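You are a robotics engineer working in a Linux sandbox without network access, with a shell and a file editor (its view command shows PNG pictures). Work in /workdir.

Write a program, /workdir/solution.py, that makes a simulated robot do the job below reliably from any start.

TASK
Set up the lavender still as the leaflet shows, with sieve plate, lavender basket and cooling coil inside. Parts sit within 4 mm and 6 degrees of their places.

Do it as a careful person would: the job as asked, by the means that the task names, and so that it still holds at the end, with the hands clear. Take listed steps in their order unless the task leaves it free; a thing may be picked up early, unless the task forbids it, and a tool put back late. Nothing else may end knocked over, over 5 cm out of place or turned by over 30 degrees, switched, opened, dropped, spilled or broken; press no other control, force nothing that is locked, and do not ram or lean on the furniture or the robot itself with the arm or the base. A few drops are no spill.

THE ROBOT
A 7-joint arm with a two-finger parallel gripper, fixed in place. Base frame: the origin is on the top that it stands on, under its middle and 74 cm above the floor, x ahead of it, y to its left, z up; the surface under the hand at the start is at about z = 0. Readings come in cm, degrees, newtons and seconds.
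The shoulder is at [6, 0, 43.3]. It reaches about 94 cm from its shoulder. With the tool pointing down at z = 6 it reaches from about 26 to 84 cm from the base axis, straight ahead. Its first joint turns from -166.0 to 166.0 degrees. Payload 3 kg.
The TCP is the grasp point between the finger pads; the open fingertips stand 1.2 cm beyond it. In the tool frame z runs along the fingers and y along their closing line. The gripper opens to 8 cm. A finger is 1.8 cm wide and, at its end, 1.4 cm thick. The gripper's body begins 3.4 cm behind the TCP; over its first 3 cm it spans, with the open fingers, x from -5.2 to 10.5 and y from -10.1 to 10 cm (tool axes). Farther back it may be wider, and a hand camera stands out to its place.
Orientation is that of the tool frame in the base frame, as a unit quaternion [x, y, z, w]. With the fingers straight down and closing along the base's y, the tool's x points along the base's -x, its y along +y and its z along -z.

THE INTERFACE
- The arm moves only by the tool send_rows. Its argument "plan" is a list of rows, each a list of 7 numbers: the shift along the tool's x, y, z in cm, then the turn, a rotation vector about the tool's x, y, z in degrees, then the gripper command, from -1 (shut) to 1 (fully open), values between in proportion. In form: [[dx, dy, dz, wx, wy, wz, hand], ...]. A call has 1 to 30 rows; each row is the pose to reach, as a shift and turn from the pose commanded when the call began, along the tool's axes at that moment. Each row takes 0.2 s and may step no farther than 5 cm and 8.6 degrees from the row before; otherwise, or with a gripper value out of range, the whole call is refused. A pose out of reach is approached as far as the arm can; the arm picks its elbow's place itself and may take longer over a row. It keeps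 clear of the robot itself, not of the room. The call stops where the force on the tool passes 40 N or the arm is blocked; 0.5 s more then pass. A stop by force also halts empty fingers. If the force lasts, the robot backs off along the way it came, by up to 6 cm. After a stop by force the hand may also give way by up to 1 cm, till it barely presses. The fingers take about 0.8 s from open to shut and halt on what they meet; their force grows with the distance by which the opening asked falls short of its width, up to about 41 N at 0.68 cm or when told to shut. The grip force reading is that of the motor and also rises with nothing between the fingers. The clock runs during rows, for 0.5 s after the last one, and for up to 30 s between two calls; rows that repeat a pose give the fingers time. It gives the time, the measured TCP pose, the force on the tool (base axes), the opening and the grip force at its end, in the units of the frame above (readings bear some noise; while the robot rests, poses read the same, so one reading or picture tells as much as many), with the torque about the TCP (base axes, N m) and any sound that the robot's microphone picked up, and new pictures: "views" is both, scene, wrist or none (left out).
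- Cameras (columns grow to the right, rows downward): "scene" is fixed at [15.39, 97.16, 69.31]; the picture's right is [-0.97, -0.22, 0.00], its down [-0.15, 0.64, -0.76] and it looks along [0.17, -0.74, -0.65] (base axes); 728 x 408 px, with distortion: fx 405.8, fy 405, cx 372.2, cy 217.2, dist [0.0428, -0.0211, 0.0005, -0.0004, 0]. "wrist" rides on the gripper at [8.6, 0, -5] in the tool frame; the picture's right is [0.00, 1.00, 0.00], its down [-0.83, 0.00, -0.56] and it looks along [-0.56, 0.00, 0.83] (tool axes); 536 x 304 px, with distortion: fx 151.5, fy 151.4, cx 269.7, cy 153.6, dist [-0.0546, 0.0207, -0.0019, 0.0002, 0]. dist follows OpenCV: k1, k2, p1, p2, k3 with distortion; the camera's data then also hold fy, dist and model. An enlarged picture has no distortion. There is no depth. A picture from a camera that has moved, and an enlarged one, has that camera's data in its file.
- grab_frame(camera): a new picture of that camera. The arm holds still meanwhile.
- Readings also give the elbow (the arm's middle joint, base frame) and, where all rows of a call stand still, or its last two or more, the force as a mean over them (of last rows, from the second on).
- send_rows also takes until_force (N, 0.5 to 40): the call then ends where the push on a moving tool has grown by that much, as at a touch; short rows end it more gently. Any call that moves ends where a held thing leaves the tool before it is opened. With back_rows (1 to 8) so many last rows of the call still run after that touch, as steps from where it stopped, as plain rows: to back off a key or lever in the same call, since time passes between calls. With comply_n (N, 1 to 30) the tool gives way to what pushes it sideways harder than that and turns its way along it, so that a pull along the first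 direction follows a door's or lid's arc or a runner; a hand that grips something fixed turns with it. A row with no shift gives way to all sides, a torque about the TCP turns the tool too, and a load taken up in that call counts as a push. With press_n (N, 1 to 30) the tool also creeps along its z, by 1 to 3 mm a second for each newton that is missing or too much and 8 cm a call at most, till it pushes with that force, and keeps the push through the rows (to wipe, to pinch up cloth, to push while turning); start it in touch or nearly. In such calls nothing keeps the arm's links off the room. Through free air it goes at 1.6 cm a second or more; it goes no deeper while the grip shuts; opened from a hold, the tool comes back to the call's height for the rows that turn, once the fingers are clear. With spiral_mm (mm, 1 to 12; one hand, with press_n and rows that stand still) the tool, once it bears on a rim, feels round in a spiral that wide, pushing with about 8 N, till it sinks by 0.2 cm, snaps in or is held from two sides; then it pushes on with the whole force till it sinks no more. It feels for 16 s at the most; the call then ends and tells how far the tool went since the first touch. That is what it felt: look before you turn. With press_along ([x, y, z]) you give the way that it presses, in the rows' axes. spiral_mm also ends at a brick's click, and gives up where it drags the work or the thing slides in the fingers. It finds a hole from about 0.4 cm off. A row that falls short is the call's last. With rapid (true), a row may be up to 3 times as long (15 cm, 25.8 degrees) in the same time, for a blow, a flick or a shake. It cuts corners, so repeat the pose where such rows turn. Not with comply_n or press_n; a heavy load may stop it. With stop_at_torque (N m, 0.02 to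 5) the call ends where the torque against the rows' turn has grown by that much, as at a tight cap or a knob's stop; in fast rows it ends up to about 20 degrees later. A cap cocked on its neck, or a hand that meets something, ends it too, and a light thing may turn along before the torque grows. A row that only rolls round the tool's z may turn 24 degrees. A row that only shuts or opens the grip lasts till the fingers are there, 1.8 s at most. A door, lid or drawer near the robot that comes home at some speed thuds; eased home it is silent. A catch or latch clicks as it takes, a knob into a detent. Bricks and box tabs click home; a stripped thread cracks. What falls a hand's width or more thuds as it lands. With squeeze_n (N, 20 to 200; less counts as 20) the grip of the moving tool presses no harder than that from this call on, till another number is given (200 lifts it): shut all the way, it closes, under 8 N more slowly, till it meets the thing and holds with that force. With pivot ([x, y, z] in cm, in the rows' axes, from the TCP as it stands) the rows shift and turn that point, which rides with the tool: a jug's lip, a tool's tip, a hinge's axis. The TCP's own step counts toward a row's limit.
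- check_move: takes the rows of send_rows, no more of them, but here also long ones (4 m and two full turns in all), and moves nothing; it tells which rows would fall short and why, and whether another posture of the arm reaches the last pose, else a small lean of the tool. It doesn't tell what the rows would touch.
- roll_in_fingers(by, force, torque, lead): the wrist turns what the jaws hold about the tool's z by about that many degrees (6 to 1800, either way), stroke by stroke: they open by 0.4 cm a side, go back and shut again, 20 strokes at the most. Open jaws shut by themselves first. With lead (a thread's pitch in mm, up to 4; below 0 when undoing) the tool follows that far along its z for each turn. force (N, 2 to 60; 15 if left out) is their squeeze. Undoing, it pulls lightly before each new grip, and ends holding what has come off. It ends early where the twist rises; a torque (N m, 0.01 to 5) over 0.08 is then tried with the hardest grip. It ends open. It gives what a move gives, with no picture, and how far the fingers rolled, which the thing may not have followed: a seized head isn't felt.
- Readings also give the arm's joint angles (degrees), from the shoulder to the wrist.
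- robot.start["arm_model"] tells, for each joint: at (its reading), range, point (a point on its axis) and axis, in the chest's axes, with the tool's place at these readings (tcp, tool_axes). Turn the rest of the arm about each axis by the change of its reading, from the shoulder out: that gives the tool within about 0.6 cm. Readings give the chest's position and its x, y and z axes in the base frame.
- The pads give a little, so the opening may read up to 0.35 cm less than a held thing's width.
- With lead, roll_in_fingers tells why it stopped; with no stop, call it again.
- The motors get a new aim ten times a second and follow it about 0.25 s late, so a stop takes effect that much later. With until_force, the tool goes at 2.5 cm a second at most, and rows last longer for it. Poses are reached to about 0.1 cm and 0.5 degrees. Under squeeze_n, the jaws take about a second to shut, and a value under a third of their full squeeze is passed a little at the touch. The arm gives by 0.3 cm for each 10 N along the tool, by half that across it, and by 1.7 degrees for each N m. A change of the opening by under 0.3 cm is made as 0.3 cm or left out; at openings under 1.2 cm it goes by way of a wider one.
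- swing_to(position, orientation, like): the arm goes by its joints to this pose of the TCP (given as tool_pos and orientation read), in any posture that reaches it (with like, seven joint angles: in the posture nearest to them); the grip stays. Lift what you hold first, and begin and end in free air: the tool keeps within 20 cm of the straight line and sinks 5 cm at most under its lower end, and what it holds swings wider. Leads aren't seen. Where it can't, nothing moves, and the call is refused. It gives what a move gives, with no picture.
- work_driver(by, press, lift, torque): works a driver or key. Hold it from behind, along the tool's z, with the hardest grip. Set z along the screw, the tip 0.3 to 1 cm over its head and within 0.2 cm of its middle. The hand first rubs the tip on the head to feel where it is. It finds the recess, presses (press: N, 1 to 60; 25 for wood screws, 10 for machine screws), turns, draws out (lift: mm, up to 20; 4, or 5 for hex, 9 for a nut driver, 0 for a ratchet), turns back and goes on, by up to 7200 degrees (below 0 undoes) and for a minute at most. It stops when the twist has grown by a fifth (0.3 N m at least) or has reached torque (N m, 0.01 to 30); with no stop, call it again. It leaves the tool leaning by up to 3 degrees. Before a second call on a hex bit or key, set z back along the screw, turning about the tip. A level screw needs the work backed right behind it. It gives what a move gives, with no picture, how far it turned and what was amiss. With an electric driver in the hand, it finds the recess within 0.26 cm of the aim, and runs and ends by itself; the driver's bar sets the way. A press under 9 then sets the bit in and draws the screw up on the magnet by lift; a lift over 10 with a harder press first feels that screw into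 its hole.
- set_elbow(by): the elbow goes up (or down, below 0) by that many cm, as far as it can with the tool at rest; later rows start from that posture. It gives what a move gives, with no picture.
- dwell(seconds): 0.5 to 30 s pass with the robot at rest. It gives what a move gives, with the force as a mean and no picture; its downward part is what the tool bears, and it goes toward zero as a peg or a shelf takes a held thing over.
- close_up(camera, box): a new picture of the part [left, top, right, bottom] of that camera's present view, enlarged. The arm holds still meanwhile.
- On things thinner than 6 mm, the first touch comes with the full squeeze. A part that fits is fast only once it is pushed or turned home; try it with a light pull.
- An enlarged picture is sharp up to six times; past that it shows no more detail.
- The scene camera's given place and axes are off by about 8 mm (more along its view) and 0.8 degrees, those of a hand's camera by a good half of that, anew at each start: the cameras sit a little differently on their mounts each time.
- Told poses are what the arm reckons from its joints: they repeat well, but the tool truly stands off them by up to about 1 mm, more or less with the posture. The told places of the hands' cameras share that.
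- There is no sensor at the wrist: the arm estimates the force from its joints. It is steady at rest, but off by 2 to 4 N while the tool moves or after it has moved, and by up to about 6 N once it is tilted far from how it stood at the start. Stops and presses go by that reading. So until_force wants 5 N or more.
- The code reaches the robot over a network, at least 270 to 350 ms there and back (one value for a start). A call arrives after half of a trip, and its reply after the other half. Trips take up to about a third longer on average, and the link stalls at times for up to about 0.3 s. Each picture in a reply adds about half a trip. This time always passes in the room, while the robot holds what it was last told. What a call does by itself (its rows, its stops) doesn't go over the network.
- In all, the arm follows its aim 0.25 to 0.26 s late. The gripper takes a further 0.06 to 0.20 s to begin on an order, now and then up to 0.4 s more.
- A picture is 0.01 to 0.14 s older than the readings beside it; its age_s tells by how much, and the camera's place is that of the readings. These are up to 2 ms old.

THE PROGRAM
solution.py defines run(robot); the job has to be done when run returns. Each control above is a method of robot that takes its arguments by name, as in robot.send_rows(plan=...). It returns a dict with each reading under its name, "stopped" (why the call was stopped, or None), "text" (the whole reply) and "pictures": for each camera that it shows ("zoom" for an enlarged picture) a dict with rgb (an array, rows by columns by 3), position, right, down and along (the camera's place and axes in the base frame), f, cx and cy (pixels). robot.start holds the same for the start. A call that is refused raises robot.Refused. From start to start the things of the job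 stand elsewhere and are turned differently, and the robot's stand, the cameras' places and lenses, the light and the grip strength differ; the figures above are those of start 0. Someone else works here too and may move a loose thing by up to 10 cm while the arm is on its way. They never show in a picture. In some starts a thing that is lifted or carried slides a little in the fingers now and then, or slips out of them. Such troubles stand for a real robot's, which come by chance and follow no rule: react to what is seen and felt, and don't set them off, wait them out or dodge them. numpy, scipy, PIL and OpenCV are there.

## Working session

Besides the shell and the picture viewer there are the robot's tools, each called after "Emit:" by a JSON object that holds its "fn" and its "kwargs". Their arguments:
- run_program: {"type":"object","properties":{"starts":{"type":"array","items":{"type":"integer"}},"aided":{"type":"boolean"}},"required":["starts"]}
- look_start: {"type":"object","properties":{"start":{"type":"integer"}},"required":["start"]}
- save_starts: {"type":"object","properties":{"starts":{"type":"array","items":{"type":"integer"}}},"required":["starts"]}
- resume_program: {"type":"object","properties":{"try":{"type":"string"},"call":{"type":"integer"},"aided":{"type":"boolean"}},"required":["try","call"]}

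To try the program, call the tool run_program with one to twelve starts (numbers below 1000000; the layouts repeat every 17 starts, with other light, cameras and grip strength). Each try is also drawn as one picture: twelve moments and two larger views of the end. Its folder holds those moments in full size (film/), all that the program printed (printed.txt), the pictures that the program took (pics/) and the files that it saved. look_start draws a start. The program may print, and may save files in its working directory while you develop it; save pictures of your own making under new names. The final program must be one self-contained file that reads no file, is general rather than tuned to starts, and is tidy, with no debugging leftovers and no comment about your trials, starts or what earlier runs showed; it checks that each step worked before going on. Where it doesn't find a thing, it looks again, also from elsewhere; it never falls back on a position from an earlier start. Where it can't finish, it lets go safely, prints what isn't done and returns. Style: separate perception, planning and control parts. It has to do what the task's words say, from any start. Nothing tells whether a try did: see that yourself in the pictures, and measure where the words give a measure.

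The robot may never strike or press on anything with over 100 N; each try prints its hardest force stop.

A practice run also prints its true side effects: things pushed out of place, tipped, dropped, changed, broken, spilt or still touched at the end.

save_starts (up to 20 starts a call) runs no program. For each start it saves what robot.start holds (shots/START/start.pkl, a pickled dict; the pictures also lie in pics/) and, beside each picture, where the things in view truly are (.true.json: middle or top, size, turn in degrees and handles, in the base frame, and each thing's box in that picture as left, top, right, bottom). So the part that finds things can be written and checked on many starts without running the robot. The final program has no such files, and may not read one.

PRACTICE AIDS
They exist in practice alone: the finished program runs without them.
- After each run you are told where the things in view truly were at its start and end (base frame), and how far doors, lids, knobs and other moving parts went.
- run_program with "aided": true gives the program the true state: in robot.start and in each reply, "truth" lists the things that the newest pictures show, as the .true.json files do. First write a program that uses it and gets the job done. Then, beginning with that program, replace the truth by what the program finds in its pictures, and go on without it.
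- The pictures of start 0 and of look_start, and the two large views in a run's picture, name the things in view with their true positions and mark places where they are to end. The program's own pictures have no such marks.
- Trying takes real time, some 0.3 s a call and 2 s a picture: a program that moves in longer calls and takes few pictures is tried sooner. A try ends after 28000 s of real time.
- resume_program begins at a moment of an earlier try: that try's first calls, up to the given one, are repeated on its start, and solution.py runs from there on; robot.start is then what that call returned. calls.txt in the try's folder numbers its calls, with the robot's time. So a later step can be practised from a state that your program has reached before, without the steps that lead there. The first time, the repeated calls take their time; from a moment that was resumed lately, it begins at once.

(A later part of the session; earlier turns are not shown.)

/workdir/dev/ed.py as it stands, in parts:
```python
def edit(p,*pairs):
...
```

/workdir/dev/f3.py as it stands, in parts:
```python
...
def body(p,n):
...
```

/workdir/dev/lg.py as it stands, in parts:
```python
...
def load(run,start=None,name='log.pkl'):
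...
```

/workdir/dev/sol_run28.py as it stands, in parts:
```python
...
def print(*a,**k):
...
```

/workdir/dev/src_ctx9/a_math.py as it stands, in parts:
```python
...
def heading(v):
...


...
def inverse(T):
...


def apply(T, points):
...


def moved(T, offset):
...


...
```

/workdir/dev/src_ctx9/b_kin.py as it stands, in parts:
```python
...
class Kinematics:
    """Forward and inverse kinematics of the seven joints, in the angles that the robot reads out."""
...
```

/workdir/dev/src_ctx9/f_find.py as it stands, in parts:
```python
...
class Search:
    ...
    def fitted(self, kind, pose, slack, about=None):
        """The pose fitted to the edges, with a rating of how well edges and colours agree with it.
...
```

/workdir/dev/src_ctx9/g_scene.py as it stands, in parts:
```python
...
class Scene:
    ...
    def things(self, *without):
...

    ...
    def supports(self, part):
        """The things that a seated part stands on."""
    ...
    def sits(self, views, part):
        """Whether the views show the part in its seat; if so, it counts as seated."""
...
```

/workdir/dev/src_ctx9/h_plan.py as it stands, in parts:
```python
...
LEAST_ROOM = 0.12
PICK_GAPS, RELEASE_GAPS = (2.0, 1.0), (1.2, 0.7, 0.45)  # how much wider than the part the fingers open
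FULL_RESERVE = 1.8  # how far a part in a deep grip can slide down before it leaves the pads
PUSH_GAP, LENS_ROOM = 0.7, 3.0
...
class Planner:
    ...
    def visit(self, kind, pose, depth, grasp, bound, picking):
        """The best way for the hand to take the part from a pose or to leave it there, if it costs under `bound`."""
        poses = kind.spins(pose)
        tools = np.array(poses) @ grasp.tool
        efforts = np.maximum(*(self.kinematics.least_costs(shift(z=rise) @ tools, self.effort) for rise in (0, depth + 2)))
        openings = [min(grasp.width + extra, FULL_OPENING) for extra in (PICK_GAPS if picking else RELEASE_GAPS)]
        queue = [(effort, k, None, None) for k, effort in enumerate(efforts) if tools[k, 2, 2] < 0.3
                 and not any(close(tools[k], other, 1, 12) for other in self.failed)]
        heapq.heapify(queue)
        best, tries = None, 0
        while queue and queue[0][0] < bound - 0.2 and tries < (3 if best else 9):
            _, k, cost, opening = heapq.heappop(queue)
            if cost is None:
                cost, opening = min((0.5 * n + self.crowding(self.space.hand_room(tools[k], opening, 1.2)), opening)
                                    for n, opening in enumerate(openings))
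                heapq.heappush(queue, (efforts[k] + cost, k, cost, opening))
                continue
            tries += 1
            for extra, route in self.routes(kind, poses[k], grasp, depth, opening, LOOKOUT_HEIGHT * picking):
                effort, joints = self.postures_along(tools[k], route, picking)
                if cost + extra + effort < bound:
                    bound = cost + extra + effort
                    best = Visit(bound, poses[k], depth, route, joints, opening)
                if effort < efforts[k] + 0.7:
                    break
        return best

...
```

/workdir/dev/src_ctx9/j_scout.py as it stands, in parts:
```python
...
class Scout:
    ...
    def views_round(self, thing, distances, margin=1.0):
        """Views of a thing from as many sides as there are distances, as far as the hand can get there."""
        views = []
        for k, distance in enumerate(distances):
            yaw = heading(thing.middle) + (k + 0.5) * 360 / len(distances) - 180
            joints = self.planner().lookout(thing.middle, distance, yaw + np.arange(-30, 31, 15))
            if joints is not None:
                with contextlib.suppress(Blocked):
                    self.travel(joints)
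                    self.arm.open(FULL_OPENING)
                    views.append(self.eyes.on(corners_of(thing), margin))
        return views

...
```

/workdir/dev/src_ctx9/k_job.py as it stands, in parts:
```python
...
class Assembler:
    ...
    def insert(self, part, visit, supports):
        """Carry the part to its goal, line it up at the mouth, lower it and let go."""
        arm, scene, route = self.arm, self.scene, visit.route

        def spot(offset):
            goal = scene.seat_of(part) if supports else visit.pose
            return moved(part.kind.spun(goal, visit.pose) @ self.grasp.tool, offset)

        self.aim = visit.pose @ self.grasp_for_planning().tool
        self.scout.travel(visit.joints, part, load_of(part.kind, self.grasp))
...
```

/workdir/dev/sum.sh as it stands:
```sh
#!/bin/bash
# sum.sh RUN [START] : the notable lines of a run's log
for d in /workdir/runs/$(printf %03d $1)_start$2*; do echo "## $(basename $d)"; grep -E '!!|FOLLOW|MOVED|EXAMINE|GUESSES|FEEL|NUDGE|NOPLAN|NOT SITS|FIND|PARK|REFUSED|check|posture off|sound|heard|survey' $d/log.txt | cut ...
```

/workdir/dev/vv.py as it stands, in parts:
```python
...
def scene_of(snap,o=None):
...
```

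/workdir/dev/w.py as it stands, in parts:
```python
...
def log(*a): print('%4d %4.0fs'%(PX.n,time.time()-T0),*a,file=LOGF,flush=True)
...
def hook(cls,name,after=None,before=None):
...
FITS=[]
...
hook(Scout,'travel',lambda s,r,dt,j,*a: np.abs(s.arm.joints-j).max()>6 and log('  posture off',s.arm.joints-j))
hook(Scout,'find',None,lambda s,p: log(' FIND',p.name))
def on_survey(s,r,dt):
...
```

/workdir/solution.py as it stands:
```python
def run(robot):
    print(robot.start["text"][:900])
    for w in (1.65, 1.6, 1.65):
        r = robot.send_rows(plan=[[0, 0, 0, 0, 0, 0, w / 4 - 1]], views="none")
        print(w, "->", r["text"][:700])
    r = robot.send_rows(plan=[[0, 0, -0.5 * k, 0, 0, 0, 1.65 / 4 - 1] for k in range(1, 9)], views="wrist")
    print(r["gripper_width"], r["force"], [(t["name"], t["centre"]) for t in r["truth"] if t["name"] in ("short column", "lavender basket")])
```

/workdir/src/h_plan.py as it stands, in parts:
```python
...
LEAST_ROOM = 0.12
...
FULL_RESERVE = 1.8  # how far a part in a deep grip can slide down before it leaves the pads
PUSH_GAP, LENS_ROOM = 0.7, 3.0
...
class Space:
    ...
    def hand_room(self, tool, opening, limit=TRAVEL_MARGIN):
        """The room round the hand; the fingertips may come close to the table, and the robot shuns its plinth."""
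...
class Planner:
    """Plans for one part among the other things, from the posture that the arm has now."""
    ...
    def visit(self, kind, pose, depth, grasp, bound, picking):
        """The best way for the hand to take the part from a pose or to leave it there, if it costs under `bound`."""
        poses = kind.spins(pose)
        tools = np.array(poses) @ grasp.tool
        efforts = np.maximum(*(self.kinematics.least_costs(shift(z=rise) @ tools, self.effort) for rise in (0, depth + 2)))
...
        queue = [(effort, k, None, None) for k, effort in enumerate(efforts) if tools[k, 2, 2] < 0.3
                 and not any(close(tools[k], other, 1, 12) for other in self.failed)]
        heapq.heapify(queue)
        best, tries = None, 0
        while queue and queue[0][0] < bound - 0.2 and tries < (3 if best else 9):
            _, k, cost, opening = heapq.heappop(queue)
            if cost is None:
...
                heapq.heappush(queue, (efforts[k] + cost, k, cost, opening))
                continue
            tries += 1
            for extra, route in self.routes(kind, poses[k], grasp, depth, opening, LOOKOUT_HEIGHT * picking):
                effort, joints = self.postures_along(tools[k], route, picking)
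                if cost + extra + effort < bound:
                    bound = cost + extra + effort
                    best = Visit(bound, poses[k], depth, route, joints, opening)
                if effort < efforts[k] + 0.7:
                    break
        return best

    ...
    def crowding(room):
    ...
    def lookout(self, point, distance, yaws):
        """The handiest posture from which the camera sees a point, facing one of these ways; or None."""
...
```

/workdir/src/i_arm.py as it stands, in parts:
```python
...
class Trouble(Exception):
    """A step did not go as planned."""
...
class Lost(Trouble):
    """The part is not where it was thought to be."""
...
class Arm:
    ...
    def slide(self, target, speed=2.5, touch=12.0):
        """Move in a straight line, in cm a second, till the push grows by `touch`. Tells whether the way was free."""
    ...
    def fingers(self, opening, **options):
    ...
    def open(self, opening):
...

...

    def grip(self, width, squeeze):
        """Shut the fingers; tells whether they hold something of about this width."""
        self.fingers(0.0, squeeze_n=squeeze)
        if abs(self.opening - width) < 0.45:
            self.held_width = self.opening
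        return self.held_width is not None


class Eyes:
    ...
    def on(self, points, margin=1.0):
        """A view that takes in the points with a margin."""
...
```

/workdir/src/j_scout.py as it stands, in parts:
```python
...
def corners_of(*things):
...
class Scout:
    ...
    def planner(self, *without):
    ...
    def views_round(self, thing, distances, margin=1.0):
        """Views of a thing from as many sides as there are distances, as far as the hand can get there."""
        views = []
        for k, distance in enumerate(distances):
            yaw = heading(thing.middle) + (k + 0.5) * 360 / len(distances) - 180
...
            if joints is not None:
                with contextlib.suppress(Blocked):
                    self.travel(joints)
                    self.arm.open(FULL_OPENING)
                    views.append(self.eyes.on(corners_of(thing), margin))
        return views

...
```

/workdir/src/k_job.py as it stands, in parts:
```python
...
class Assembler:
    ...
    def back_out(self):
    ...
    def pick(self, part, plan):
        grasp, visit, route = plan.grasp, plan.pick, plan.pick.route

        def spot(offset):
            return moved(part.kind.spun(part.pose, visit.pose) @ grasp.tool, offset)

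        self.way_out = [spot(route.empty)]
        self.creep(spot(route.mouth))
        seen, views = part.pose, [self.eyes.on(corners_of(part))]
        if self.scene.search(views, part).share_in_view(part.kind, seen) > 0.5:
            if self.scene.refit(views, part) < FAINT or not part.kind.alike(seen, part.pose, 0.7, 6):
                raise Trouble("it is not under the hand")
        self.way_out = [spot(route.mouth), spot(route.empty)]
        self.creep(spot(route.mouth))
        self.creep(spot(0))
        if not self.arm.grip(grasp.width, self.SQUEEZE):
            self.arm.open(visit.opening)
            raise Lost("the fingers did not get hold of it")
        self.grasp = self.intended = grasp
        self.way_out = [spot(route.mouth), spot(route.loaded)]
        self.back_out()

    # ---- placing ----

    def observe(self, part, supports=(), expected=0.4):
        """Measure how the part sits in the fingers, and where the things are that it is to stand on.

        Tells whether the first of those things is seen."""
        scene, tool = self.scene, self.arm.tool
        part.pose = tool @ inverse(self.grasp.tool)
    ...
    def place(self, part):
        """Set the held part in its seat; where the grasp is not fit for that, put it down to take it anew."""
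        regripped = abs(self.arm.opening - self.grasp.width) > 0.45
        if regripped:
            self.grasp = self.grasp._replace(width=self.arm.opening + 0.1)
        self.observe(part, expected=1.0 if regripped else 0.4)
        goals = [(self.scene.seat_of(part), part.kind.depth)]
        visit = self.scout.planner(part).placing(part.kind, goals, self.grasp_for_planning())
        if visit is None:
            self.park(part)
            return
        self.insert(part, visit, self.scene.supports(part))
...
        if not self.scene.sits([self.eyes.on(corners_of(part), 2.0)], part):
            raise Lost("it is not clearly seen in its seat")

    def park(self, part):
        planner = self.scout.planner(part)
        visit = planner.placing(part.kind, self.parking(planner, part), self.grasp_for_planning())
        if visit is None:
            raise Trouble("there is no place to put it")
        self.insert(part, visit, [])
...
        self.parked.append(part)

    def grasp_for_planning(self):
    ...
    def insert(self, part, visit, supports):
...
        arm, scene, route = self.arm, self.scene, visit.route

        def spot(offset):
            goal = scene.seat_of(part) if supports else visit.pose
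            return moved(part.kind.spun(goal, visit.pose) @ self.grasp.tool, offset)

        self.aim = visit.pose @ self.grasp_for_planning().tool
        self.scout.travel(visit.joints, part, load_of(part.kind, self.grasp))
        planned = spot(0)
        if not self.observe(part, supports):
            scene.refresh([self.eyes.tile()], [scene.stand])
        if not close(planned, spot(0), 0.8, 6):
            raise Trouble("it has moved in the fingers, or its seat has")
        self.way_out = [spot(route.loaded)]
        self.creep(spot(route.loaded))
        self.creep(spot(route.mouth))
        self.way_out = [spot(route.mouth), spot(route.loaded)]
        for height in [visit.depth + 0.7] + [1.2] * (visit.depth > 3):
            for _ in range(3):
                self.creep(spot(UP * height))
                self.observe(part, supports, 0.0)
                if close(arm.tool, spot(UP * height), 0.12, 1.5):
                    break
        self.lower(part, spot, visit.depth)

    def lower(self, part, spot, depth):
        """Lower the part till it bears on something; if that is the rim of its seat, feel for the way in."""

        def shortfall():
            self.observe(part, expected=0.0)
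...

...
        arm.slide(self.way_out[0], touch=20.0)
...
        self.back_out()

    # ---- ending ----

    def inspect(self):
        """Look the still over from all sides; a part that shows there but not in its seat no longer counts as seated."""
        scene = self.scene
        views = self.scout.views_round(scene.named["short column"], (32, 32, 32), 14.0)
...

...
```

```bash
cd /workdir/dev && cp -r ../src src_ctx9 2>/dev/null; grep -n "def release" ../src/i_arm.py; python3 - <<'E'
from ed import edit
edit('i_arm.py',
('''    def grip(self, width, squeeze):''','''    def release(self, opening, width):
        """Let go of something of this width. Fingers that end at another opening may press on a rim from within: ease them."""
        self.open(opening)
        if abs(self.opening - opening) > 0.15:
            self.fingers(max(min(opening, self.opening - 0.32), width + 0.25))

    def grip(self, width, squeeze):'''))
edit('h_plan.py',
('''PICK_GAPS, RELEASE_GAPS = (2.0, 1.0), (1.2, 0.7, 0.45)  # how much wider than the part the fingers open
''','''# How much wider than the part the fingers may open, and the cost of each gap.
PICK_GAPS, RELEASE_GAPS = {2.0: 0.0, 1.0: 0.5}, {1.2: 0.0, 0.7: 0.6, 0.45: 2.2}
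'''),
('''        openings = [min(grasp.width + extra, FULL_OPENING) for extra in (PICK_GAPS if picking else RELEASE_GAPS)]
''','''        gaps = PICK_GAPS if picking else RELEASE_GAPS
        openings = [(cost, min(grasp.width + extra, FULL_OPENING)) for extra, cost in gaps.items()]
'''),
('''                cost, opening = min((0.5 * n + self.crowding(self.space.hand_room(tools[k], opening, 1.2)), opening)
                                    for n, opening in enumerate(openings))
''','''                cost, opening = min((cost + self.crowding(self.space.hand_room(tools[k], opening, 1.2)), opening)
                                    for cost, opening in openings)
'''))
edit('j_scout.py',
('''            joints = self.planner().lookout(thing.middle, distance, yaw + np.arange(-30, 31, 15))
            if joints is not None:
''','''            planner = self.planner()
            lookouts = (planner.lookout(thing.middle, distance + back, yaw + np.arange(-spread, spread + 1, 15))
                        for back, spread in ((0, 30), (0, 60), (8, 60), (18, 60)))
            joints = next((joints for joints in lookouts if joints is not None), None)
            if joints is not None:
'''))
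edit('k_job.py',
('''        self.insert(part, visit, self.scene.supports(part))
        if not self.scene.sits([self.eyes.on(corners_of(part), 2.0)], part):
            raise Lost("it is not clearly seen in its seat")
''','''        self.insert(part, visit, self.scene.supports(part))
        self.leave(part, visit)
        if not self.scene.sits([self.eyes.on(corners_of(part), 2.0)], part):
            raise Lost("it is not clearly seen in its seat")
'''),
('''        self.insert(part, visit, [])
        self.parked.append(part)
''','''        self.insert(part, visit, [])
        self.leave(part, visit)
        self.parked.append(part)
'''),
('''        """Carry the part to its goal, line it up at the mouth, lower it and let go."""''','''        """Carry the part to its goal, line it up at the mouth and lower it."""'''),
('''        self.lower(part, spot, visit.depth)
        self.way_out = [moved(arm.tool, route.mouth), moved(arm.tool, route.empty)]
        arm.open(visit.opening)
        self.grasp = None
        self.back_out()
''','''        self.lower(part, spot, visit.depth)
'''),
('''    # ---- ending ----
''','''    def leave(self, part, visit):
        """Let go and draw back. A part that comes along with the fingers is taken down and gripped anew."""
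        arm, route, grasp, down = self.arm, visit.route, self.grasp, self.arm.tool
        self.grasp, self.way_out = None, [moved(down, route.mouth), moved(down, route.empty)]
        arm.release(visit.opening, grasp.width)
        arm.slide(self.way_out[0], touch=20.0)
        along = arm.tool @ inverse(grasp.tool)
        search = self.scene.search([self.eyes.on(apply(along, part.kind.body.corners), 3.0)], part)
        stayed, came = (search.fitted(part.kind, pose, SLID, arm.tool).score for pose in (part.pose, along))
        if came > max(PLAUSIBLE, 2 * stayed):
            self.way_out = [moved(down, route.mouth), moved(down, route.loaded)]
            arm.slide(down, touch=8.0)
            if arm.grip(grasp.width, self.SQUEEZE):
                self.grasp = grasp
            raise Trouble("it came along with the fingers")
        self.back_out()

    # ---- ending ----
'''))
E
cd /workdir; sed -n 1,40p dev/vv.py; cat dev/common.py | head -30
```

```text
from worlds import *
KINDS['wall']=WALL
def views_of(run,start=''):
    d=glob.glob(f'/workdir/runs/{run:03d}_start{start}*')[0]; return pickle.load(open(d+'/views.pkl','rb'))
def view_of(e,o=None):
    if o is None: o=Optics(); o.mount,o.gain=e['mount'],e['gain']
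    T=e['told']; pic=dict(rgb=cv2.imdecode(e['png'],1),right=T[:3,0],down=T[:3,1],along=T[:3,2],position=T[:3,3],f=e['f'],cx=e['centre'][0],cy=e['centre'][1])
    return View(pic,o,e['tool'],e['opening'])
def scene_of(snap,o=None):
    sc=Scene(o or Optics())
    for n,p,*seated in snap:
        if n in sc.named: sc.named[n].pose=p; sc.named[n].seated=bool(seated and seated[0])
        else: sc.others.append(Thing(KINDS[n],p))
    return sc
def draw(e,names,key='after',s=2):
    v=view_of(e); sc=scene_of(e[key]); outs=[]
    for t in sc.things():
        if any(n in t.name for n in names) and v.shows(t.middle,t.kind.body.reach):
            outs.append(Outline(v,v.camera,t.kind.body,t.pose,screens_before(v,t.middle,t.kind.body.reach,sc.search([v],t).screens)).match(2))
    return overlay(v,outs,s)
if __name__=='__main__':
    run,start=(sys.argv[1].split(':')+[''])[:2]; V={e['n']:e for e in views_of(int(run),start)}
    ns=[int(x) for x in sys.argv[3:]]; names=sys.argv[2].split(',')
    mont([draw(V[n],names) for n in ns],2 if len(ns)>1 else 1,'/workdir/v/a.png',1 if len(ns)<2 else 0.62,ns)
import os,sys,pickle,time,json; sys.path.insert(0,'/workdir/dev')
exec(open('/workdir/dev/head.py').read())
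for _f in sorted(f[:-3] for f in os.listdir('/workdir/src')): exec(open(f'/workdir/src/{_f}.py').read())
from lg import load,bgr,mont
np.set_printoptions(precision=2,suppress=True,linewidth=170)
def overlay(view,outs,s=2,crop=True):
    im=cv2.resize(view.rgb[:,:,::-1],None,fx=s,fy=s,interpolation=cv2.INTER_CUBIC)
    for o in outs:
        for p,k in zip(o.pixels,o.support()):
            x,y=((p+.5)*s-.5).round().astype(int); im[max(y-(s>1),0):y+1,max(x-(s>1),0):x+1]=(0,255,0) if k>.3 else (255,0,255)
    return im
class Opt:
    def __init__(s): s.mount=np.eye(4); s.gain=np.ones(3)
def mkview(e,o=None): return View(e['pic'],o or Opt(),frame(e['p'],e['R']),e['w'])
def truthof(L):
    T={}
    for e in L:
        for t in e['truth'] or []: T.setdefault(t['name'],t)
    return T
```

```bash
cd /workdir/dev && python3 - <<'E'
from ed import edit
edit('k_job.py',
('''        if not self.arm.grip(grasp.width, self.SQUEEZE):
            self.arm.open(visit.opening)
            raise Lost("the fingers did not get hold of it")
        self.grasp = self.intended = grasp
        self.way_out = [spot(route.mouth), spot(route.loaded)]
        self.back_out()
''','''        self.intended = grasp
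        self.draw_out(grasp, visit, spot(0))

    def draw_out(self, grasp, visit, tool):
        """Grip the part between the fingers, and take it from this tool pose to free air."""
        if not self.arm.grip(grasp.width, self.SQUEEZE):
            self.arm.open(visit.opening)
            raise Lost("the fingers did not get hold of it")
        self.grasp, self.way_out = grasp, [moved(tool, visit.route.mouth), moved(tool, visit.route.loaded)]
        self.back_out()
'''),
('''            self.way_out = [moved(down, route.mouth), moved(down, route.loaded)]
            arm.slide(down, touch=8.0)
            if arm.grip(grasp.width, self.SQUEEZE):
                self.grasp = grasp
            raise Trouble("it came along with the fingers")
''','''            arm.slide(down, touch=8.0)
            self.draw_out(grasp, visit, down)
            raise Trouble("it came along with the fingers")
'''))
edit('/workdir/dev/w.py',
('''hook(Scout,'find',''','''hook(Arm,'fingers',lambda a,r,dt,o,**k: not k and abs(a.opening-o)>0.1 and log('  OPENING asked %.2f got %.2f'%(o,a.opening)))
hook(Assembler,'leave',lambda a,r,dt,p,v: log('  left stayed/came',FITS[:2],'open %.2f'%v.opening),lambda *a: FITS.clear())
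hook(Scout,'find','''))
E
sed -i 's/NOPLAN|NOT SITS/NOPLAN|OPENING|NOT SITS/' sum.sh
cd /workdir && ./build.sh dev/w.py && cd dev && sed -i 's/^  if 0:/  if 1:/' p1.py && (OMP_NUM_THREADS=1 timeout 550 python3 p1.py 4 0 8 > /tmp/a.txt & OMP_NUM_THREADS=1 timeout 550 python3 p1.py 10 3 11 > /tmp/b.txt; wait; cat /tmp/a.txt /tmp/b.txt)
```

```text
2542 solution.py
4 57s cooler c4(1 2) t22,22 p23 29+0s
0 98s PARK burner c5(2 1) t40,40 p12 5+0s | column c2(0 1) t22,22 p12 21+0s | funnel c5(1 3) t8,8 p22 14+0s | cooler c4(1 1) t40,40 p12 14+0s | PARK coil c8(4 1) t24,26 p22 5+0s
8 131s PARK burner c4(2 0) t40,40 p12 6+0s | column c2(1 1) t22,22 p11 23+0s | flask c12(5 7) t8,8 p13 41+0s | cooler c4(1 1) t40,40 p12 23+0s
spirit burner 1.8/0 1.8/40 1.8/0 1.8/40 1.9/15
large ring 1.4/0 1.4/0 1.4/0
boiler 7.2/0 7.3/22 7.3/22
sieve plate 1.8/0 2.3/40 2.3/40
short column 6.6/0 6.7/22 6.7/22
lavender basket 6.7/0 6.6/22 6.6/22
onion dome 6.4/0 6.7/22 6.7/22
blue flask 4.6/8 4.6/8 4.6/8
funnel 3.0/8 3.0/8 3.0/8
small ring 1.4/8 1.4/8 1.4/8
tall cooler 9.2/22 9.4/40 9.4/40
cooling coil 13.5/22 12.9/110 13.2/75 13.6/40
swan neck 7.3/0 7.6/21 7.6/21
thermometer 2.2/0 2.2/8 2.2/15
10 169s PARK flask c3(1 0) t30,30 p23 85+1s | funnel c6(1 4) t8,8 p23 15+0s | cooler c4(1 1) t40,40 p32 35+0s
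3 109s column c1(1 0) t15,15 p12 13+0s | flask c12(5 6) t8,8 p11 12+0s | ring c13(2 3) t8,8 p12 17+0s | cooler c4(1 1) t30,30 p12 40+0s | cooling coil NOPLAN 4+4s (array([58.57, -9.55,  4.38]), array([-1.09,  4.06,  0.  ]), 25.99999999999999)
11 93s column c2(0 0) t22,22 p12 14+0s | cooler c4(1 1) t40,40 p12 33+0s
spirit burner 1.8/0 1.9/8 1.9/15
large ring 1.4/0 1.4/0 1.4/0
boiler 7.2/0 7.2/15 7.3/22
sieve plate 1.8/8 1.8/8 2.3/40
short column 6.6/0 6.7/15 6.7/22
lavender basket 6.7/0 6.5/15 6.6/22
onion dome 6.4/0 6.7/8 6.7/15
blue flask 5.0/30 4.6/8 4.6/8 4.6/8
funnel 3.0/8 3.0/15 3.0/8
small ring 1.4/8 1.4/8 1.4/8
tall cooler 9.4/40 9.3/30 9.4/40
cooling coil 13.6/30 13.3/60 13.6/40
swan neck 9.7/0 7.3/15 9.8/8
thermometer 2.2/0 2.2/0 2.2/8
```

```bash
cd /workdir/dev && cat > lk.py <<'E'
from vv import *
S=pickle.load(open('/workdir/runs/028_start21/state_lavender_basket.pkl','rb'))
sc=scene_of(S['things']); K=Kinematics(S['start']); q=np.array(S['start']['joint angles'],float)
P=Planner(K,sc.things(),S['table'],q); m=np.array([66,-21,2.4])
for k in range(3):
    yaw=heading(m)+(k+.5)*120-180
    for back,spread in ((0, 30), (0, 60), (8, 60), (18, 60)):
        t=time.time(); j=P.lookout(m,23+back,yaw+np.arange(-spread,spread+1,15)); print(k,back,spread,None if j is None else j.round(),'%.1fs'%(time.time()-t))
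E
OMP_NUM_THREADS=1 python3 lk.py
```

```text
0 0 30 None 0.0s
0 0 60 None 0.0s
0 8 60 [ -23.   16.    2.  144.   -9.  -10. -175.] 0.0s
0 18 60 [ -19.   -1.    0.  147.    7.    4. -188.] 0.0s
1 0 30 None 0.0s
1 0 60 None 0.0s
1 8 60 [-20.  13.   0. 140.   2.  12.  -4.] 0.0s
1 18 60 [-21.   8.  -1. 121.   0.  51. -19.] 0.0s
2 0 30 None 0.0s
2 0 60 [ -24.   30.   -0.  122. -112.    4.  -61.] 0.0s
2 8 60 [ -23.   16.    2.  144.   -9.  -10. -175.] 0.0s
2 18 60 [ -19.   -1.    0.  147.    7.    4. -188.] 0.0s
```

Emit:
{"fn": "run_program", "kwargs": {"starts": [102,103,104,105,106,107,108,109], "aided": true}}

```text
start 102: the simulator could not run this start; take another

start 103: the simulator could not run this start; take another

start 104: the simulator could not run this start; take another

start 105: the simulator could not run this start; take another

start 106: the simulator could not run this start; take another

start 107: the program ran to its end; ended at 1045 s after 568 calls; force stops 0; side effects: none; picture: runs/030_start107/film.png
truly, at the start (base frame, cm): still stand middle [33.6, -8.6, 6.7], turned -131.0 degrees; spirit burner middle [74.6, 13.6, 2.3], turned -84.0 degrees; large ring middle [51.4, -19.2, 0.5], turned 138.0 degrees; boiler middle [56.5, 7.5, 3.9], turned -114.0 degrees; sieve plate middle [36.0, 15.4, 1.2], turned -39.0 degrees; short column middle [66.5, 22.5, 3.8], turned -58.0 degrees; lavender basket middle [40.2, 32.0, 3.6], turned -28.0 degrees; onion dome middle [59.8, 34.2, 3.5], turned 25.0 degrees; funnel middle [39.7, -26.5, 1.8], turned 101.0 degrees; small ring middle [13.1, -22.6, 0.5], turned -127.0 degrees; tall cooler middle [-3.0, -42.7, 5.0], turned 131.0 degrees; cooling coil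 middle [21.2, -28.3, 7.0], turned -135.0 degrees; swan neck middle [21.2, -38.2, 5.7], turned -135.0 degrees; thermometer middle [26.6, -39.9, 1.4], turned -107.0 degrees
truly, at the end (base frame, cm): still stand middle [33.6, -8.6, 6.7], turned -131.0 degrees; spirit burner middle [38.2, -3.3, 4.5], turned -124.0 degrees; large ring middle [38.8, -3.8, 8.5], turned -131.0 degrees; boiler middle [38.3, -3.4, 12.0], turned 134.0 degrees; short column middle [38.2, -3.4, 18.6], turned -90.0 degrees; onion dome middle [38.3, -3.3, 24.8], turned -16.0 degrees; blue flask middle [37.3, 28.6, 2.2], turned -164.0 degrees; funnel middle [39.7, -26.5, 1.8], turned 101.0 degrees; small ring middle [13.1, -22.6, 0.5], turned -127.0 degrees; cooling coil middle [21.2, -28.3, 7.0], turned -135.0 degrees; swan neck middle [21.2, -38.2, 5.7], turned -135.0 degrees; thermometer middle [26.6, -39.9, 1.4], turned -107.0 degrees
blue flask: it has left the fingers
blue flask: nothing is felt under it
blue flask: nothing is felt under it
blue flask: nothing is felt under it
blue flask: nothing is felt under it
blue flask: nothing is felt under it
blue flask: nothing is felt under it
blue flask: nothing is felt under it
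blue flask: nothing is felt under it
blue flask: nothing is felt under it
blue flask: nothing is felt under it
blue flask: nothing is felt under it
blue flask: nothing is felt under it
blue flask: nothing is felt under it
blue flask: nothing is felt under it
blue flask: nothing is felt under it
blue flask: nothing is felt under it
Stopped: the blue flask could not be seated.
Not in place: blue flask, funnel, small ring, tall cooler, cooling coil, swan neck, thermometer.

start 108: the simulator could not run this start; take another

start 109: the simulator could not run this start; take another
```

```bash
cd /workdir && ls -d runs/03* && free -m | head -2 && awk '/===== blue flask/,0' runs/030_start107/log.txt | head -70 | cut -c1-210; grep -E "left stayed|OPENING" runs/030_start107/log.txt
```

```text
runs/030_start102
runs/030_start103
runs/030_start104
runs/030_start105
runs/030_start106
runs/030_start107
runs/030_start108
runs/030_start109
               total        used        free      shared  buff/cache   available
Mem:            3984         337        3687          13         168        3647
 255 1010s ===== blue flask
 255 1032s  plan blue flask c3.9(1.6 0.4) grasp [0.   0.   5.02] w 2.3 tilts 30 30 open 4.3 3.5 depth 0.0 0.0 22s
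 261 1046s     refit blue flask s0.61 err[ 0.   -0.03  0.  ] tilt 0.0/0
 264 1050s     refit blue flask s0.35 err[-0.03 -0.03  0.  ] tilt 0.0/0
 270 1058s   stop send_rows stopped in row 4: the held thing left the tool; the commande [1.2, 0.2, -1.2] [0.8, -17.1, 8.91]
 271 1060s !! blue flask: it has left the fingers
 271 1060s  FIND blue flask
 281 1076s   EXAMINE blue flask True 3 views best 62 [  6.05 -22.     1.93] err[ 0.05 -0.    0.03] tilt 108.3/108 1s
 281 1084s  plan blue flask c9.8(2.1 0.8) grasp [0.   0.   1.43] w 4.4 tilts 33 15 open 6.4 5.6000000000000005 depth 0.0 0.0 9s
 285 1093s     refit blue flask s0.49 err[ 0.03 -0.06  0.08] tilt 107.6/108
 288 1100s     refit blue flask s0.34 err[ 0.1  -0.09  0.04] tilt 108.5/108
 295 1111s   held [26, 38, 39, 39, 30] shift [ 0.08 -0.05  0.02] [0. 0. 0.] err[-0.03 -0.06  0.06] tilt 108.6/108 toseat [-23.55  -6.3    5.79] 108.6 w4.29 F [ 1.   0.4 -1.2]
 295 1111s  PARK blue flask c2.7 [31.13 24.4   2.2 ] tilt 15 [  56.   34.   -7.  144.  125.   16. -164.]
 301 1129s   held [24, 44, 44, 44] shift [ 0.13  0.08 -0.02] [0. 0. 0.] err[ 0.04 -0.15 -0.01] tilt 90.2/90  w4.29 F [ 1.1  1.4 -0.2]
 304 1133s   held [40, 42, 42, 42] shift [ 0.13  0.08 -0.02] [0. 0. 0.] err[ 0.08 -0.1  -0.01] tilt 90.0/90  w4.29 F [-0.1  1.4  0.1]
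 306 1136s   held [36, 42, 42, 42] shift [0.01 0.04 0.03] [0. 0. 0.] err[ 0.05 -0.25  0.01] tilt 90.0/90  w4.29 F [-0.3  1.2 -0.2]
 308 1139s   held [39, 44, 44, 43] shift [0.01 0.04 0.03] [0. 0. 0.] err[ 0.11 -0.22  0.02] tilt 89.7/89  w4.29 F [ 0.2  0.7 -0.5]
 309 1142s   stop send_rows stopped in row 7: touch; t [0.7, 1.0, -1.5] [31.06, 22.98, 2.21]
 310 1144s   held [34, 42, 42, 42] shift [-0.03  0.06 -0.  ] [0. 0. 0.] err[ 0.12 -0.32  0.01] tilt 89.7/90 toseat [ 3.44 39.91 -0.01] 89.7 w4.29 F [ 0.7  1.  -1.5]
 314 1150s   left stayed/came [45, 10] open 5.60
 314 1169s  plan blue flask c5.3(1.3 1.0) grasp [0.  0.  4.5] w 2.3 tilts 20 20 open 4.3 3.5 depth 0.0 0.0 19s
 320 1184s     refit blue flask s0.58 err[ 0.02 -0.27  0.07] tilt 89.6/90
 323 1188s     refit blue flask s0.53 err[ 0.08 -0.32  0.1 ] tilt 89.3/90
 329 1197s   held [13, 22, 22, 25, 23] shift [ 1.76  0.12 -1.09] [-0. -7. -0.] err[ 0.12  0.78 -1.87] tilt 82.0/89 toseat [ 3.86 40.98  3.17] 81.9 w2.18 F [ 0.3  2.8 -3.1]
 329 1197s  PARK blue flask c0.3 [37.31 25.92  2.2 ] tilt 13 [ 41.  24.  -9. 151. -31.  14. -26.]
 332 1202s   held [28, 28, 28, 30, 23] shift [ 1.76  0.12 -1.09] [-0. -7. -0.] err[ 0.11  1.03 -1.71] tilt 89.9/97  w2.18 F [ 0.5  1.  -0.3]
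 337 1210s   held [27, 27, 29, 30] shift [ 1.76  0.12 -1.09] [-0. -7. -0.] err[ 0.18  1.05 -1.66] tilt 90.0/97  w2.18 F [ 0.   1.2 -2.2]
 338 1213s !! blue flask: nothing is felt under it
 342 1221s   held [26, 27, 28, 27, 28] shift [ 1.76  0.12 -1.09] [-0. -7. -0.] err[ 0.06  1.01 -1.7 ] tilt 89.9/97 toseat [ 9.57 41.43  5.49] 89.8 w2.18 F [-0.1  2.6 -2.7]
 342 1221s  PARK blue flask c0.2 [36.04 27.84  2.2 ] tilt 16 [ 38.  25.  -2. 147.  -9.  24. -45.]
 345 1227s   held [28, 27, 29, 29, 24] shift [ 1.76  0.12 -1.09] [-0. -7. -0.] err[-0.19  1.09 -1.67] tilt 90.1/97  w2.18 F [ 0.4  2.3 -1.1]
 351 1237s   held [19, 26, 27, 28] shift [ 1.95  0.08 -1.15] [-0. -7. -0.] err[-0.22  1.12 -1.85] tilt 89.9/97  w2.18 F [-0.8  3.1 -0.6]
 353 1240s   held [27, 28, 29, 30] shift [ 1.95  0.08 -1.15] [-0. -7. -0.] err[-0.27  1.13 -1.8 ] tilt 89.9/97  w2.18 F [-1.2  2.6 -0.5]
 354 1243s !! blue flask: nothing is felt under it
 358 1252s   held [22, 27, 29, 29, 28] shift [ 1.92  0.15 -1.15] [-0. -7. -0.] err[-0.11  1.12 -1.73] tilt 90.0/97 toseat [ 8.42 43.45  5.47] 89.9 w2.18 F [-0.5  1.1 -0.2]
 358 1252s  PARK blue flask c0.2 [37.31 25.92  2.2 ] tilt 24 [ 32.  27.   0. 141.  -1.  36. -59.]
 360 1256s   held [25, 24, 31, 29, 26] shift [ 2.05  0.05 -1.12] [-0.  -9.7 -0. ] err[-0.63  1.19 -1.85] tilt 87.7/97  w2.18 F [ 1.4  1.3 -0.7]
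 366 1265s   held [22, 28, 27, 26] shift [ 2.03  0.01 -1.08] [ 0.  -9.7 -0. ] err[-0.66  1.34 -1.79] tilt 90.2/99  w2.18 F [-0.3  1.1 -0.1]
 367 1269s !! blue flask: nothing is felt under it
 370 1275s   held [31, 30, 30, 29, 23] shift [ 2.03  0.01 -1.08] [ 0.  -9.7 -0. ] err[-0.64  1.28 -1.8 ] tilt 90.2/99 toseat [ 9.57 41.4   5.61] 90.1 w2.18 F [-0.3  1.2 -0.7]
 370 1275s  PARK blue flask c0.0 [35.62 24.86  2.2 ] tilt 22 [ 28.  25.   3. 145.  -1.  32. -60.]
 373 1280s   held [26, 27, 28, 27, 24] shift [ 2.03  0.01 -1.08] [ 0.  -9.7 -0. ] err[-0.62  1.33 -1.82] tilt 90.2/99  w2.18 F [-1.2  1.  -0.1]
 378 1287s   held [28, 28, 29, 30] shift [ 2.03  0.01 -1.08] [ 0.  -9.7 -0. ] err[-0.63  1.24 -1.86] tilt 89.9/99  w2.18 F [-0.4  2.5 -0.2]
 379 1291s !! blue flask: nothing is felt under it
 383 1298s   held [29, 29, 29, 28, 24] shift [ 2.03  0.01 -1.08] [ 0.  -9.7 -0. ] err[-0.63  1.26 -1.8 ] tilt 89.9/99 toseat [ 7.88 40.49  5.49] 89.8 w2.18 F [-0.7  1.4 -0.1]
 383 1298s  PARK blue flask c0.1 [32.77 25.54  2.2 ] tilt 22 [ 30.  24.   4. 149.   1.  29. -59.]
 386 1304s   held [28, 27, 27, 28, 22] shift [ 2.03  0.01 -1.08] [ 0.  -9.7 -0. ] err[-0.59  1.27 -1.81] tilt 89.8/99  w2.18 F [ 0.4  0.3 -0.5]
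 392 1312s   held [28, 28, 29, 29] shift [ 2.03  0.01 -1.08] [ 0.  -9.7 -0. ] err[-0.67  1.23 -1.79] tilt 89.8/99  w2.18 F [-1.2  1.3 -0.9]
 393 1316s !! blue flask: nothing is felt under it
 397 1323s   held [27, 28, 30, 27, 21] shift [ 2.03  0.01 -1.08] [ 0.  -9.7 -0. ] err[-0.62  1.33 -1.75] tilt 89.8/99 toseat [ 5.12 41.06  5.44] 89.8 w2.18 F [ 0.6  1.2 -0.8]
 397 1323s  PARK blue flask c0.1 [29.94 26.    2.2 ] tilt 22 [ 32.  23.   5. 153.   3.  27. -58.]
 400 1328s   held [26, 27, 27, 26, 21] shift [ 2.03  0.01 -1.08] [ 0.  -9.7 -0. ] err[-0.66  1.33 -1.78] tilt 89.9/99  w2.18 F [ 0.6  2.3 -0.8]
 405 1336s   held [27, 28, 28, 28] shift [ 2.03  0.01 -1.08] [ 0.  -9.7 -0. ] err[-0.65  1.27 -1.78] tilt 90.1/99  w2.18 F [ 0.7  1.3 -0.4]
 406 1339s !! blue flask: nothing is felt under it
 410 1347s   held [26, 28, 27, 28, 25] shift [ 2.03  0.01 -1.08] [ 0.  -9.7 -0. ] err[-0.6   1.29 -1.74] tilt 90.0/99 toseat [ 2.21 41.52  5.46] 90.0 w2.16 F [ 0.3  1.8 -1.8]
 410 1347s  PARK blue flask c0.1 [30.19 28.84  2.2 ] tilt 22 [ 33.  24.   7. 149.   4.  29. -55.]
 413 1353s   held [28, 28, 29, 27, 27] shift [ 2.03  0.01 -1.08] [ 0.  -9.7 -0. ] err[-0.65  1.29 -1.72] tilt 90.0/99  w2.16 F [-0.5  1.  -1. ]
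 418 1360s   held [26, 27, 27, 27] shift [ 2.03  0.01 -1.08] [ 0.  -9.7 -0. ] err[-0.57  1.27 -1.79] tilt 90.1/99  w2.16 F [ 1.2  1.  -0.8]
 419 1364s !! blue flask: nothing is felt under it
 423 1372s   held [27, 27, 28, 27, 22] shift [ 2.03  0.01 -1.08] [ 0.  -9.7 -0. ] err[-0.61  1.29 -1.7 ] tilt 89.9/99 toseat [ 2.52 44.41  5.49] 89.9 w2.16 F [-0.7  0.7 -0.7]
 423 1372s  PARK blue flask c0.5 [29.94 26.    2.2 ] tilt 10 [ 66.  23. -19. 162.   3.   4. -45.]
 426 1378s   held [22, 27, 26, 29, 27] shift [ 2.15  0.12 -1.19] [-0.  -9.7 -0. ] err[ 0.14  1.41 -2.06] tilt 89.9/99  w2.16 F [-0.7  1.  -1.1]
 432 1387s   held [26, 30, 29, 31] shift [ 2.13  0.11 -1.13] [-0.  -9.7 -0. ] err[ 0.22  1.33 -1.94] tilt 90.1/100  w2.16 F [0.3 0.7 1.3]
 433 1391s !! blue flask: nothing is felt under it
 436 1397s   held [25, 32, 32, 33, 17] shift [ 2.07  0.16 -1.09] [-0.  -9.7 -0. ] err[ 0.21  1.3  -1.86] tilt 90.1/100 toseat [ 2.34 41.52  5.64] 90.0 w2.16 F [ 0.4  1.6 -0.3]
 436 1397s  PARK blue flask c0.2 [31.52 27.23  2.2 ] tilt 10 [ 63.  23. -18. 159.  -1.   6. -42.]
 438 1401s   held [20, 31, 27, 29, 23] shift [ 2.1   0.12 -1.04] [-0.  -9.7 -0. ] err[ 0.18  1.4  -1.94] tilt 90.0/100  w2.16 F [ 0.5  1.5 -0.6]
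 444 1410s   held [20, 26, 26, 26] shift [ 2.19  0.1  -1.13] [-0.  -9.7 -0. ] err[ 0.08  1.43 -1.95] tilt 89.8/99  w2.16 F [-1.   1.4 -0.1]
 446 1413s   held [26, 29, 28, 29] shift [ 2.19  0.1  -1.13] [-0.  -9.7 -0. ] err[ 0.16  1.35 -1.99] tilt 89.9/99  w2.16 F [-1.1  2.4 -0.8]
 447 1416s !! blue flask: nothing is felt under it
  75  751s   left stayed/came [59, 13] open 6.20
 104  794s   left stayed/came [51, 7] open 2.40
 132  834s   left stayed/came [63, 9] open 7.00
 160  874s   left stayed/came [30, 13] open 1.65
 189  913s   left stayed/came [65, 15] open 6.90
 224  961s   left stayed/came [37, 6] open 1.90
 254 1009s   left stayed/came [71, 13] open 3.35
 314 1150s   left stayed/came [45, 10] open 5.60
```

```bash
cd /workdir && for s in 102 103 104 105 106 108 109; do echo "$s: $(ls runs/030_start$s | tr '\n' ' ')"; tail -2 runs/030_start$s/log.txt 2>/dev/null | cut -c1-150; done; cd dev; OMP_NUM_THREADS=1 python3 vv.py 30:107 flask 323 329 332 337
```

```text
102: log.txt pics printed.txt solution.py 
   2    2s   posture off [-6.1  -0.11  6.    0.14  0.5  -0.13 -0.5 ]
103: log.txt pics printed.txt solution.py 
   2    2s   posture off [ 9.1   0.   -9.    0.07 -0.5  -0.07  0.7 ]
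104: log.txt pics printed.txt solution.py 
105: log.txt pics printed.txt solution.py 
  10    9s   posture off [-6.2  -0.    6.2  -0.04  0.4   0.14 -0.1 ]
106: log.txt pics printed.txt solution.py 
108: log.txt pics printed.txt solution.py 
109: log.txt pics printed.txt solution.py 
   9   11s   posture off [-6.    0.09  5.9  -0.06  0.4   0.07 -0.3 ]
```

View /workdir/v/a.png

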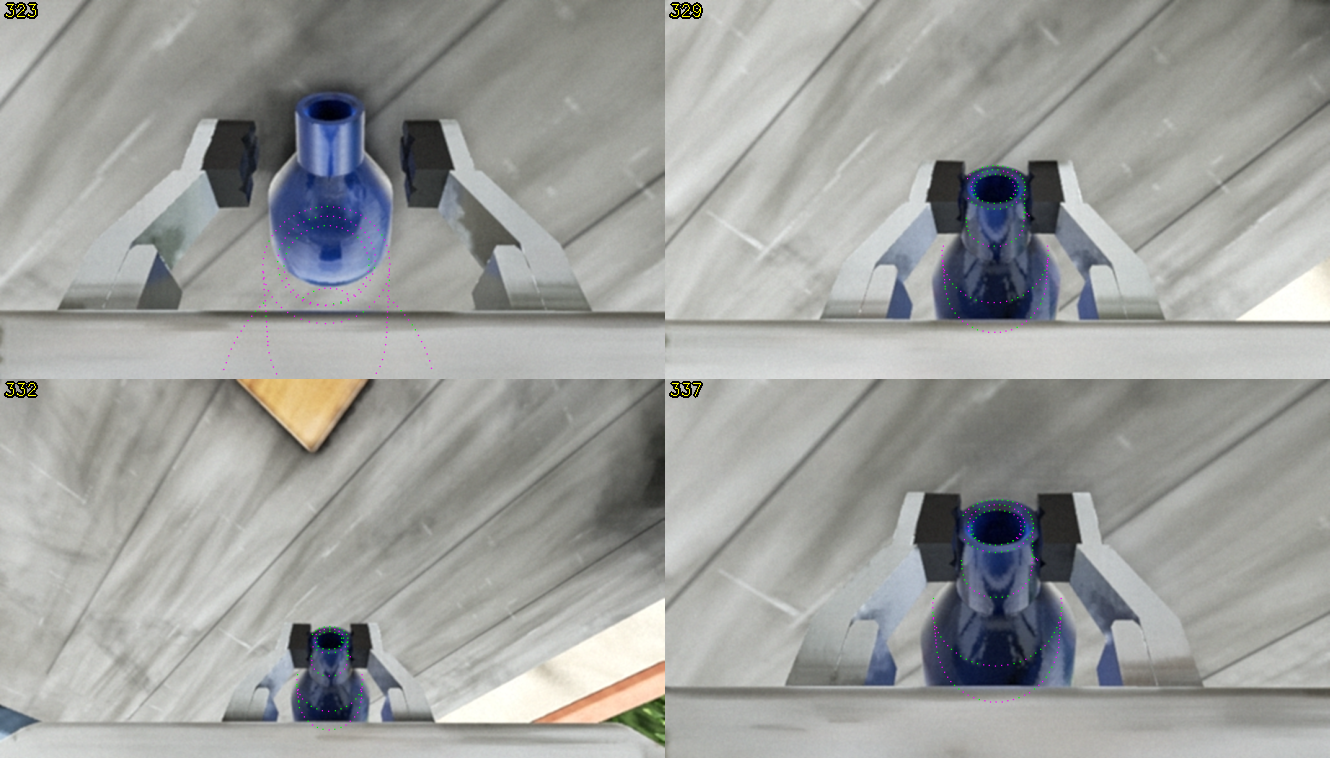

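```bash
cd /workdir && head -5 runs/030_start107/log.txt | cut -c1-120; grep -m1 survey runs/028_start*/log.txt | cut -c1-50; ls runs/030_start102/pics | wc -l; ls -la --time-style=full-iso runs/030_start10[2-9]/printed.txt runs/030_start10[2-9]/solution.py | awk '{print $5,$7,$9}'; for s in 102 103 104 105 106 108 109; do ls -lt --time-style=full-iso runs/030_start$s/pics | sed -n 2p | awk '{print $7,$9}'; done; sed -n 1,75p src/e_fit.py
```

```text
  42  704s survey mount [ 0.22  0.11 -0.39] [ 0.16 -0.11 -0.02] missing []
  42  704s      stand [33.56 -8.66  6.7 ] err[-0.04 -0.06 -0.  ] tilt 0.0/0 yaw-0.4
  42  704s      spirit burner [74.41 13.59  2.25] err[-0.19 -0.01 -0.05] tilt 0.0/0
  42  704s      large ring [ 51.58 -18.02   0.5 ] err[ 0.18  1.18 -0.  ] tilt 0.0/0 yaw0.2
  42  704s      boiler [56.42  7.43  3.9 ] err[-0.08 -0.07  0.  ] tilt 0.0/0
runs/028_start18/log.txt:  41  314s survey mount [
runs/028_start20/log.txt:  44  327s survey mount [
runs/028_start21/log.txt:  41  304s survey mount [
runs/028_start22/log.txt:  42  283s survey mount [
runs/028_start31/log.txt:  43  316s survey mount [
runs/028_start43/log.txt:  42  311s survey mount [
runs/028_start44/log.txt:  42  289s survey mount [
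runs/028_start51/log.txt:  42  304s survey mount [
38
0 21:10:53.525953104 runs/030_start102/printed.txt
135228 21:10:53.010275366 runs/030_start102/solution.py
0 21:11:05.281156371 runs/030_start103/printed.txt
135228 21:11:04.762654618 runs/030_start103/solution.py
0 21:10:53.934866845 runs/030_start104/printed.txt
135228 21:10:53.469415340 runs/030_start104/solution.py
0 21:10:53.529303339 runs/030_start105/printed.txt
135228 21:10:53.008355403 runs/030_start105/solution.py
0 21:11:03.670867311 runs/030_start106/printed.txt
135228 21:11:03.178522328 runs/030_start106/solution.py
770 21:38:02.054944680 runs/030_start107/printed.txt
135228 21:10:52.191608196 runs/030_start107/solution.py
0 21:11:02.808733787 runs/030_start108/printed.txt
135228 21:11:02.307036849 runs/030_start108/solution.py
0 21:11:02.687015375 runs/030_start109/printed.txt
135228 21:11:02.179017258 runs/030_start109/solution.py
00:00:00.000000000 000_scene.json
00:00:00.000000000 000_scene.json
00:00:00.000000000 000_scene.json
00:00:00.000000000 000_scene.json
00:00:00.000000000 000_scene.json
00:00:00.000000000 000_scene.json
00:00:00.000000000 000_scene.json
# ======================================================================
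# Perception: fitting shapes to the edges in pictures
# ======================================================================

EDGE_CONTRAST = 22.0
EDGE_DIRECTIONS = 8
TABLE_GREY = 175.0

# The ranges of hue, saturation and brightness in which the materials show, once the table is a neutral grey.
ANY_HUE = (-99, 999)
COLOURS = {
    TABLE: (ANY_HUE, (-1, 0.12), (0.35, 0.9)), COPPER: ((-8, 30), (0.35, 2), (0.08, 2)),
    BRASS: ((24, 55), (0.22, 2), (0.2, 2)), STEEL: (ANY_HUE, (-1, 0.16), (0.3, 2)),
    WHITE: (ANY_HUE, (-1, 0.12), (0.4, 2)), IRON: (ANY_HUE, (-1, 0.4), (-1, 0.46)),
    PURPLE: ((243, 280), (0.12, 2), (0.15, 2)), BLUE: ((212, 236), (0.35, 2), (0.15, 2)),
    WOOD: ((28, 45), (0.15, 0.6), (0.5, 2)), CLAY: ((12, 23), (0.4, 0.68), (0.2, 2)),
    GLASS: ((8, 27), (0.35, 2), (0.12, 0.6)), PRINT: (ANY_HUE, (-1, 0.1), (0.72, 2)),
}


class View:
    """An undistorted picture. `optics` holds the colour balance and the error of the camera's mount."""

    def __init__(self, picture, optics, tool, opening):
        self.rgb, self.optics = np.asarray(picture["rgb"]), optics
        u, _, v = np.linalg.svd(np.array([picture["right"], picture["down"], picture["along"]], float).T)
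        self.told = frame(picture["position"], u @ v)
        self.f, self.centre = float(picture["f"]), np.array([picture["cx"], picture["cy"]], float)
        self.size = np.array(self.rgb.shape[1::-1])
        self.tool, self.fingers = tool, fingers_at(round(opening, 1))
        self._layers = {}

    @property
    def camera(self):
        return self.told @ self.optics.mount

    def image(self):
        return cv2.GaussianBlur((self.rgb * self.optics.gain).astype(np.float32), (0, 0), 0.8)

    def tensor(self):
        """How strongly the colour changes along x and y: the sums xx, xy and yy."""
        dx, dy = (cv2.Sobel(self.image, cv2.CV_32F, *order) / 4 for order in ((1, 0), (0, 1)))
        scale = (0.5 + self.image.mean(axis=2) / 255) ** 2
        return [np.sum(a * b, axis=2) / scale for a, b in ((dx, dx), (dx, dy), (dy, dy))]

    def likeness(self):
        """For each material, how much each pixel looks like it."""
        hue, saturation, brightness = cv2.split(cv2.cvtColor(self.image / 255, cv2.COLOR_RGB2HSV))
        channels = (((hue + 40) % 360 - 40, 5), (saturation, 0.07), (brightness, 0.1))
        layers = np.ones((len(COLOURS),) + hue.shape, np.float32)
        for material, ranges in COLOURS.items():
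            for (channel, soft), (low, high) in zip(channels, ranges):
                layers[material] *= np.clip(1 + np.minimum(channel - low, high - channel) / soft, 0, 1)
        busy = (self.tensor[0] + self.tensor[2] > EDGE_CONTRAST ** 2).astype(np.float32)
        layers[PRINT] = np.prod([np.minimum(3 * cv2.blur(x, (31, 31)), 1) for x in (layers[PRINT], busy)], axis=0)
        return (layers * 255).astype(np.uint8)

    def layers(self, slack):
        """The likenesses, followed by maps of the edges that lie within `slack` pixels, one for each direction."""
        if slack not in self._layers:
            xx, xy, yy = self.tensor
            across = [np.sqrt(np.abs(xx * c * c + 2 * xy * c * s + yy * s * s))
                      for c, s, _ in map(level, np.arange(EDGE_DIRECTIONS) * 180 / EDGE_DIRECTIONS)]
            disc = cv2.getStructuringElement(cv2.MORPH_ELLIPSE, (2 * slack + 1,) * 2)
            excess = [np.maximum(g - across[k - EDGE_DIRECTIONS // 2], 0) for k, g in enumerate(across)]
            edges = [cv2.dilate((255 * g / (g + EDGE_CONTRAST)).astype(np.uint8), disc) for g in excess]
            self._layers[slack] = np.concatenate([self.likeness, edges])
        return self._layers[slack]

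    def uncovered(self, screens):
        """A mask of the pixels, within the border, that the (body, pose) pairs cover with boards at most."""
        mask = np.zeros(self.rgb.shape[:2], np.uint8)
```

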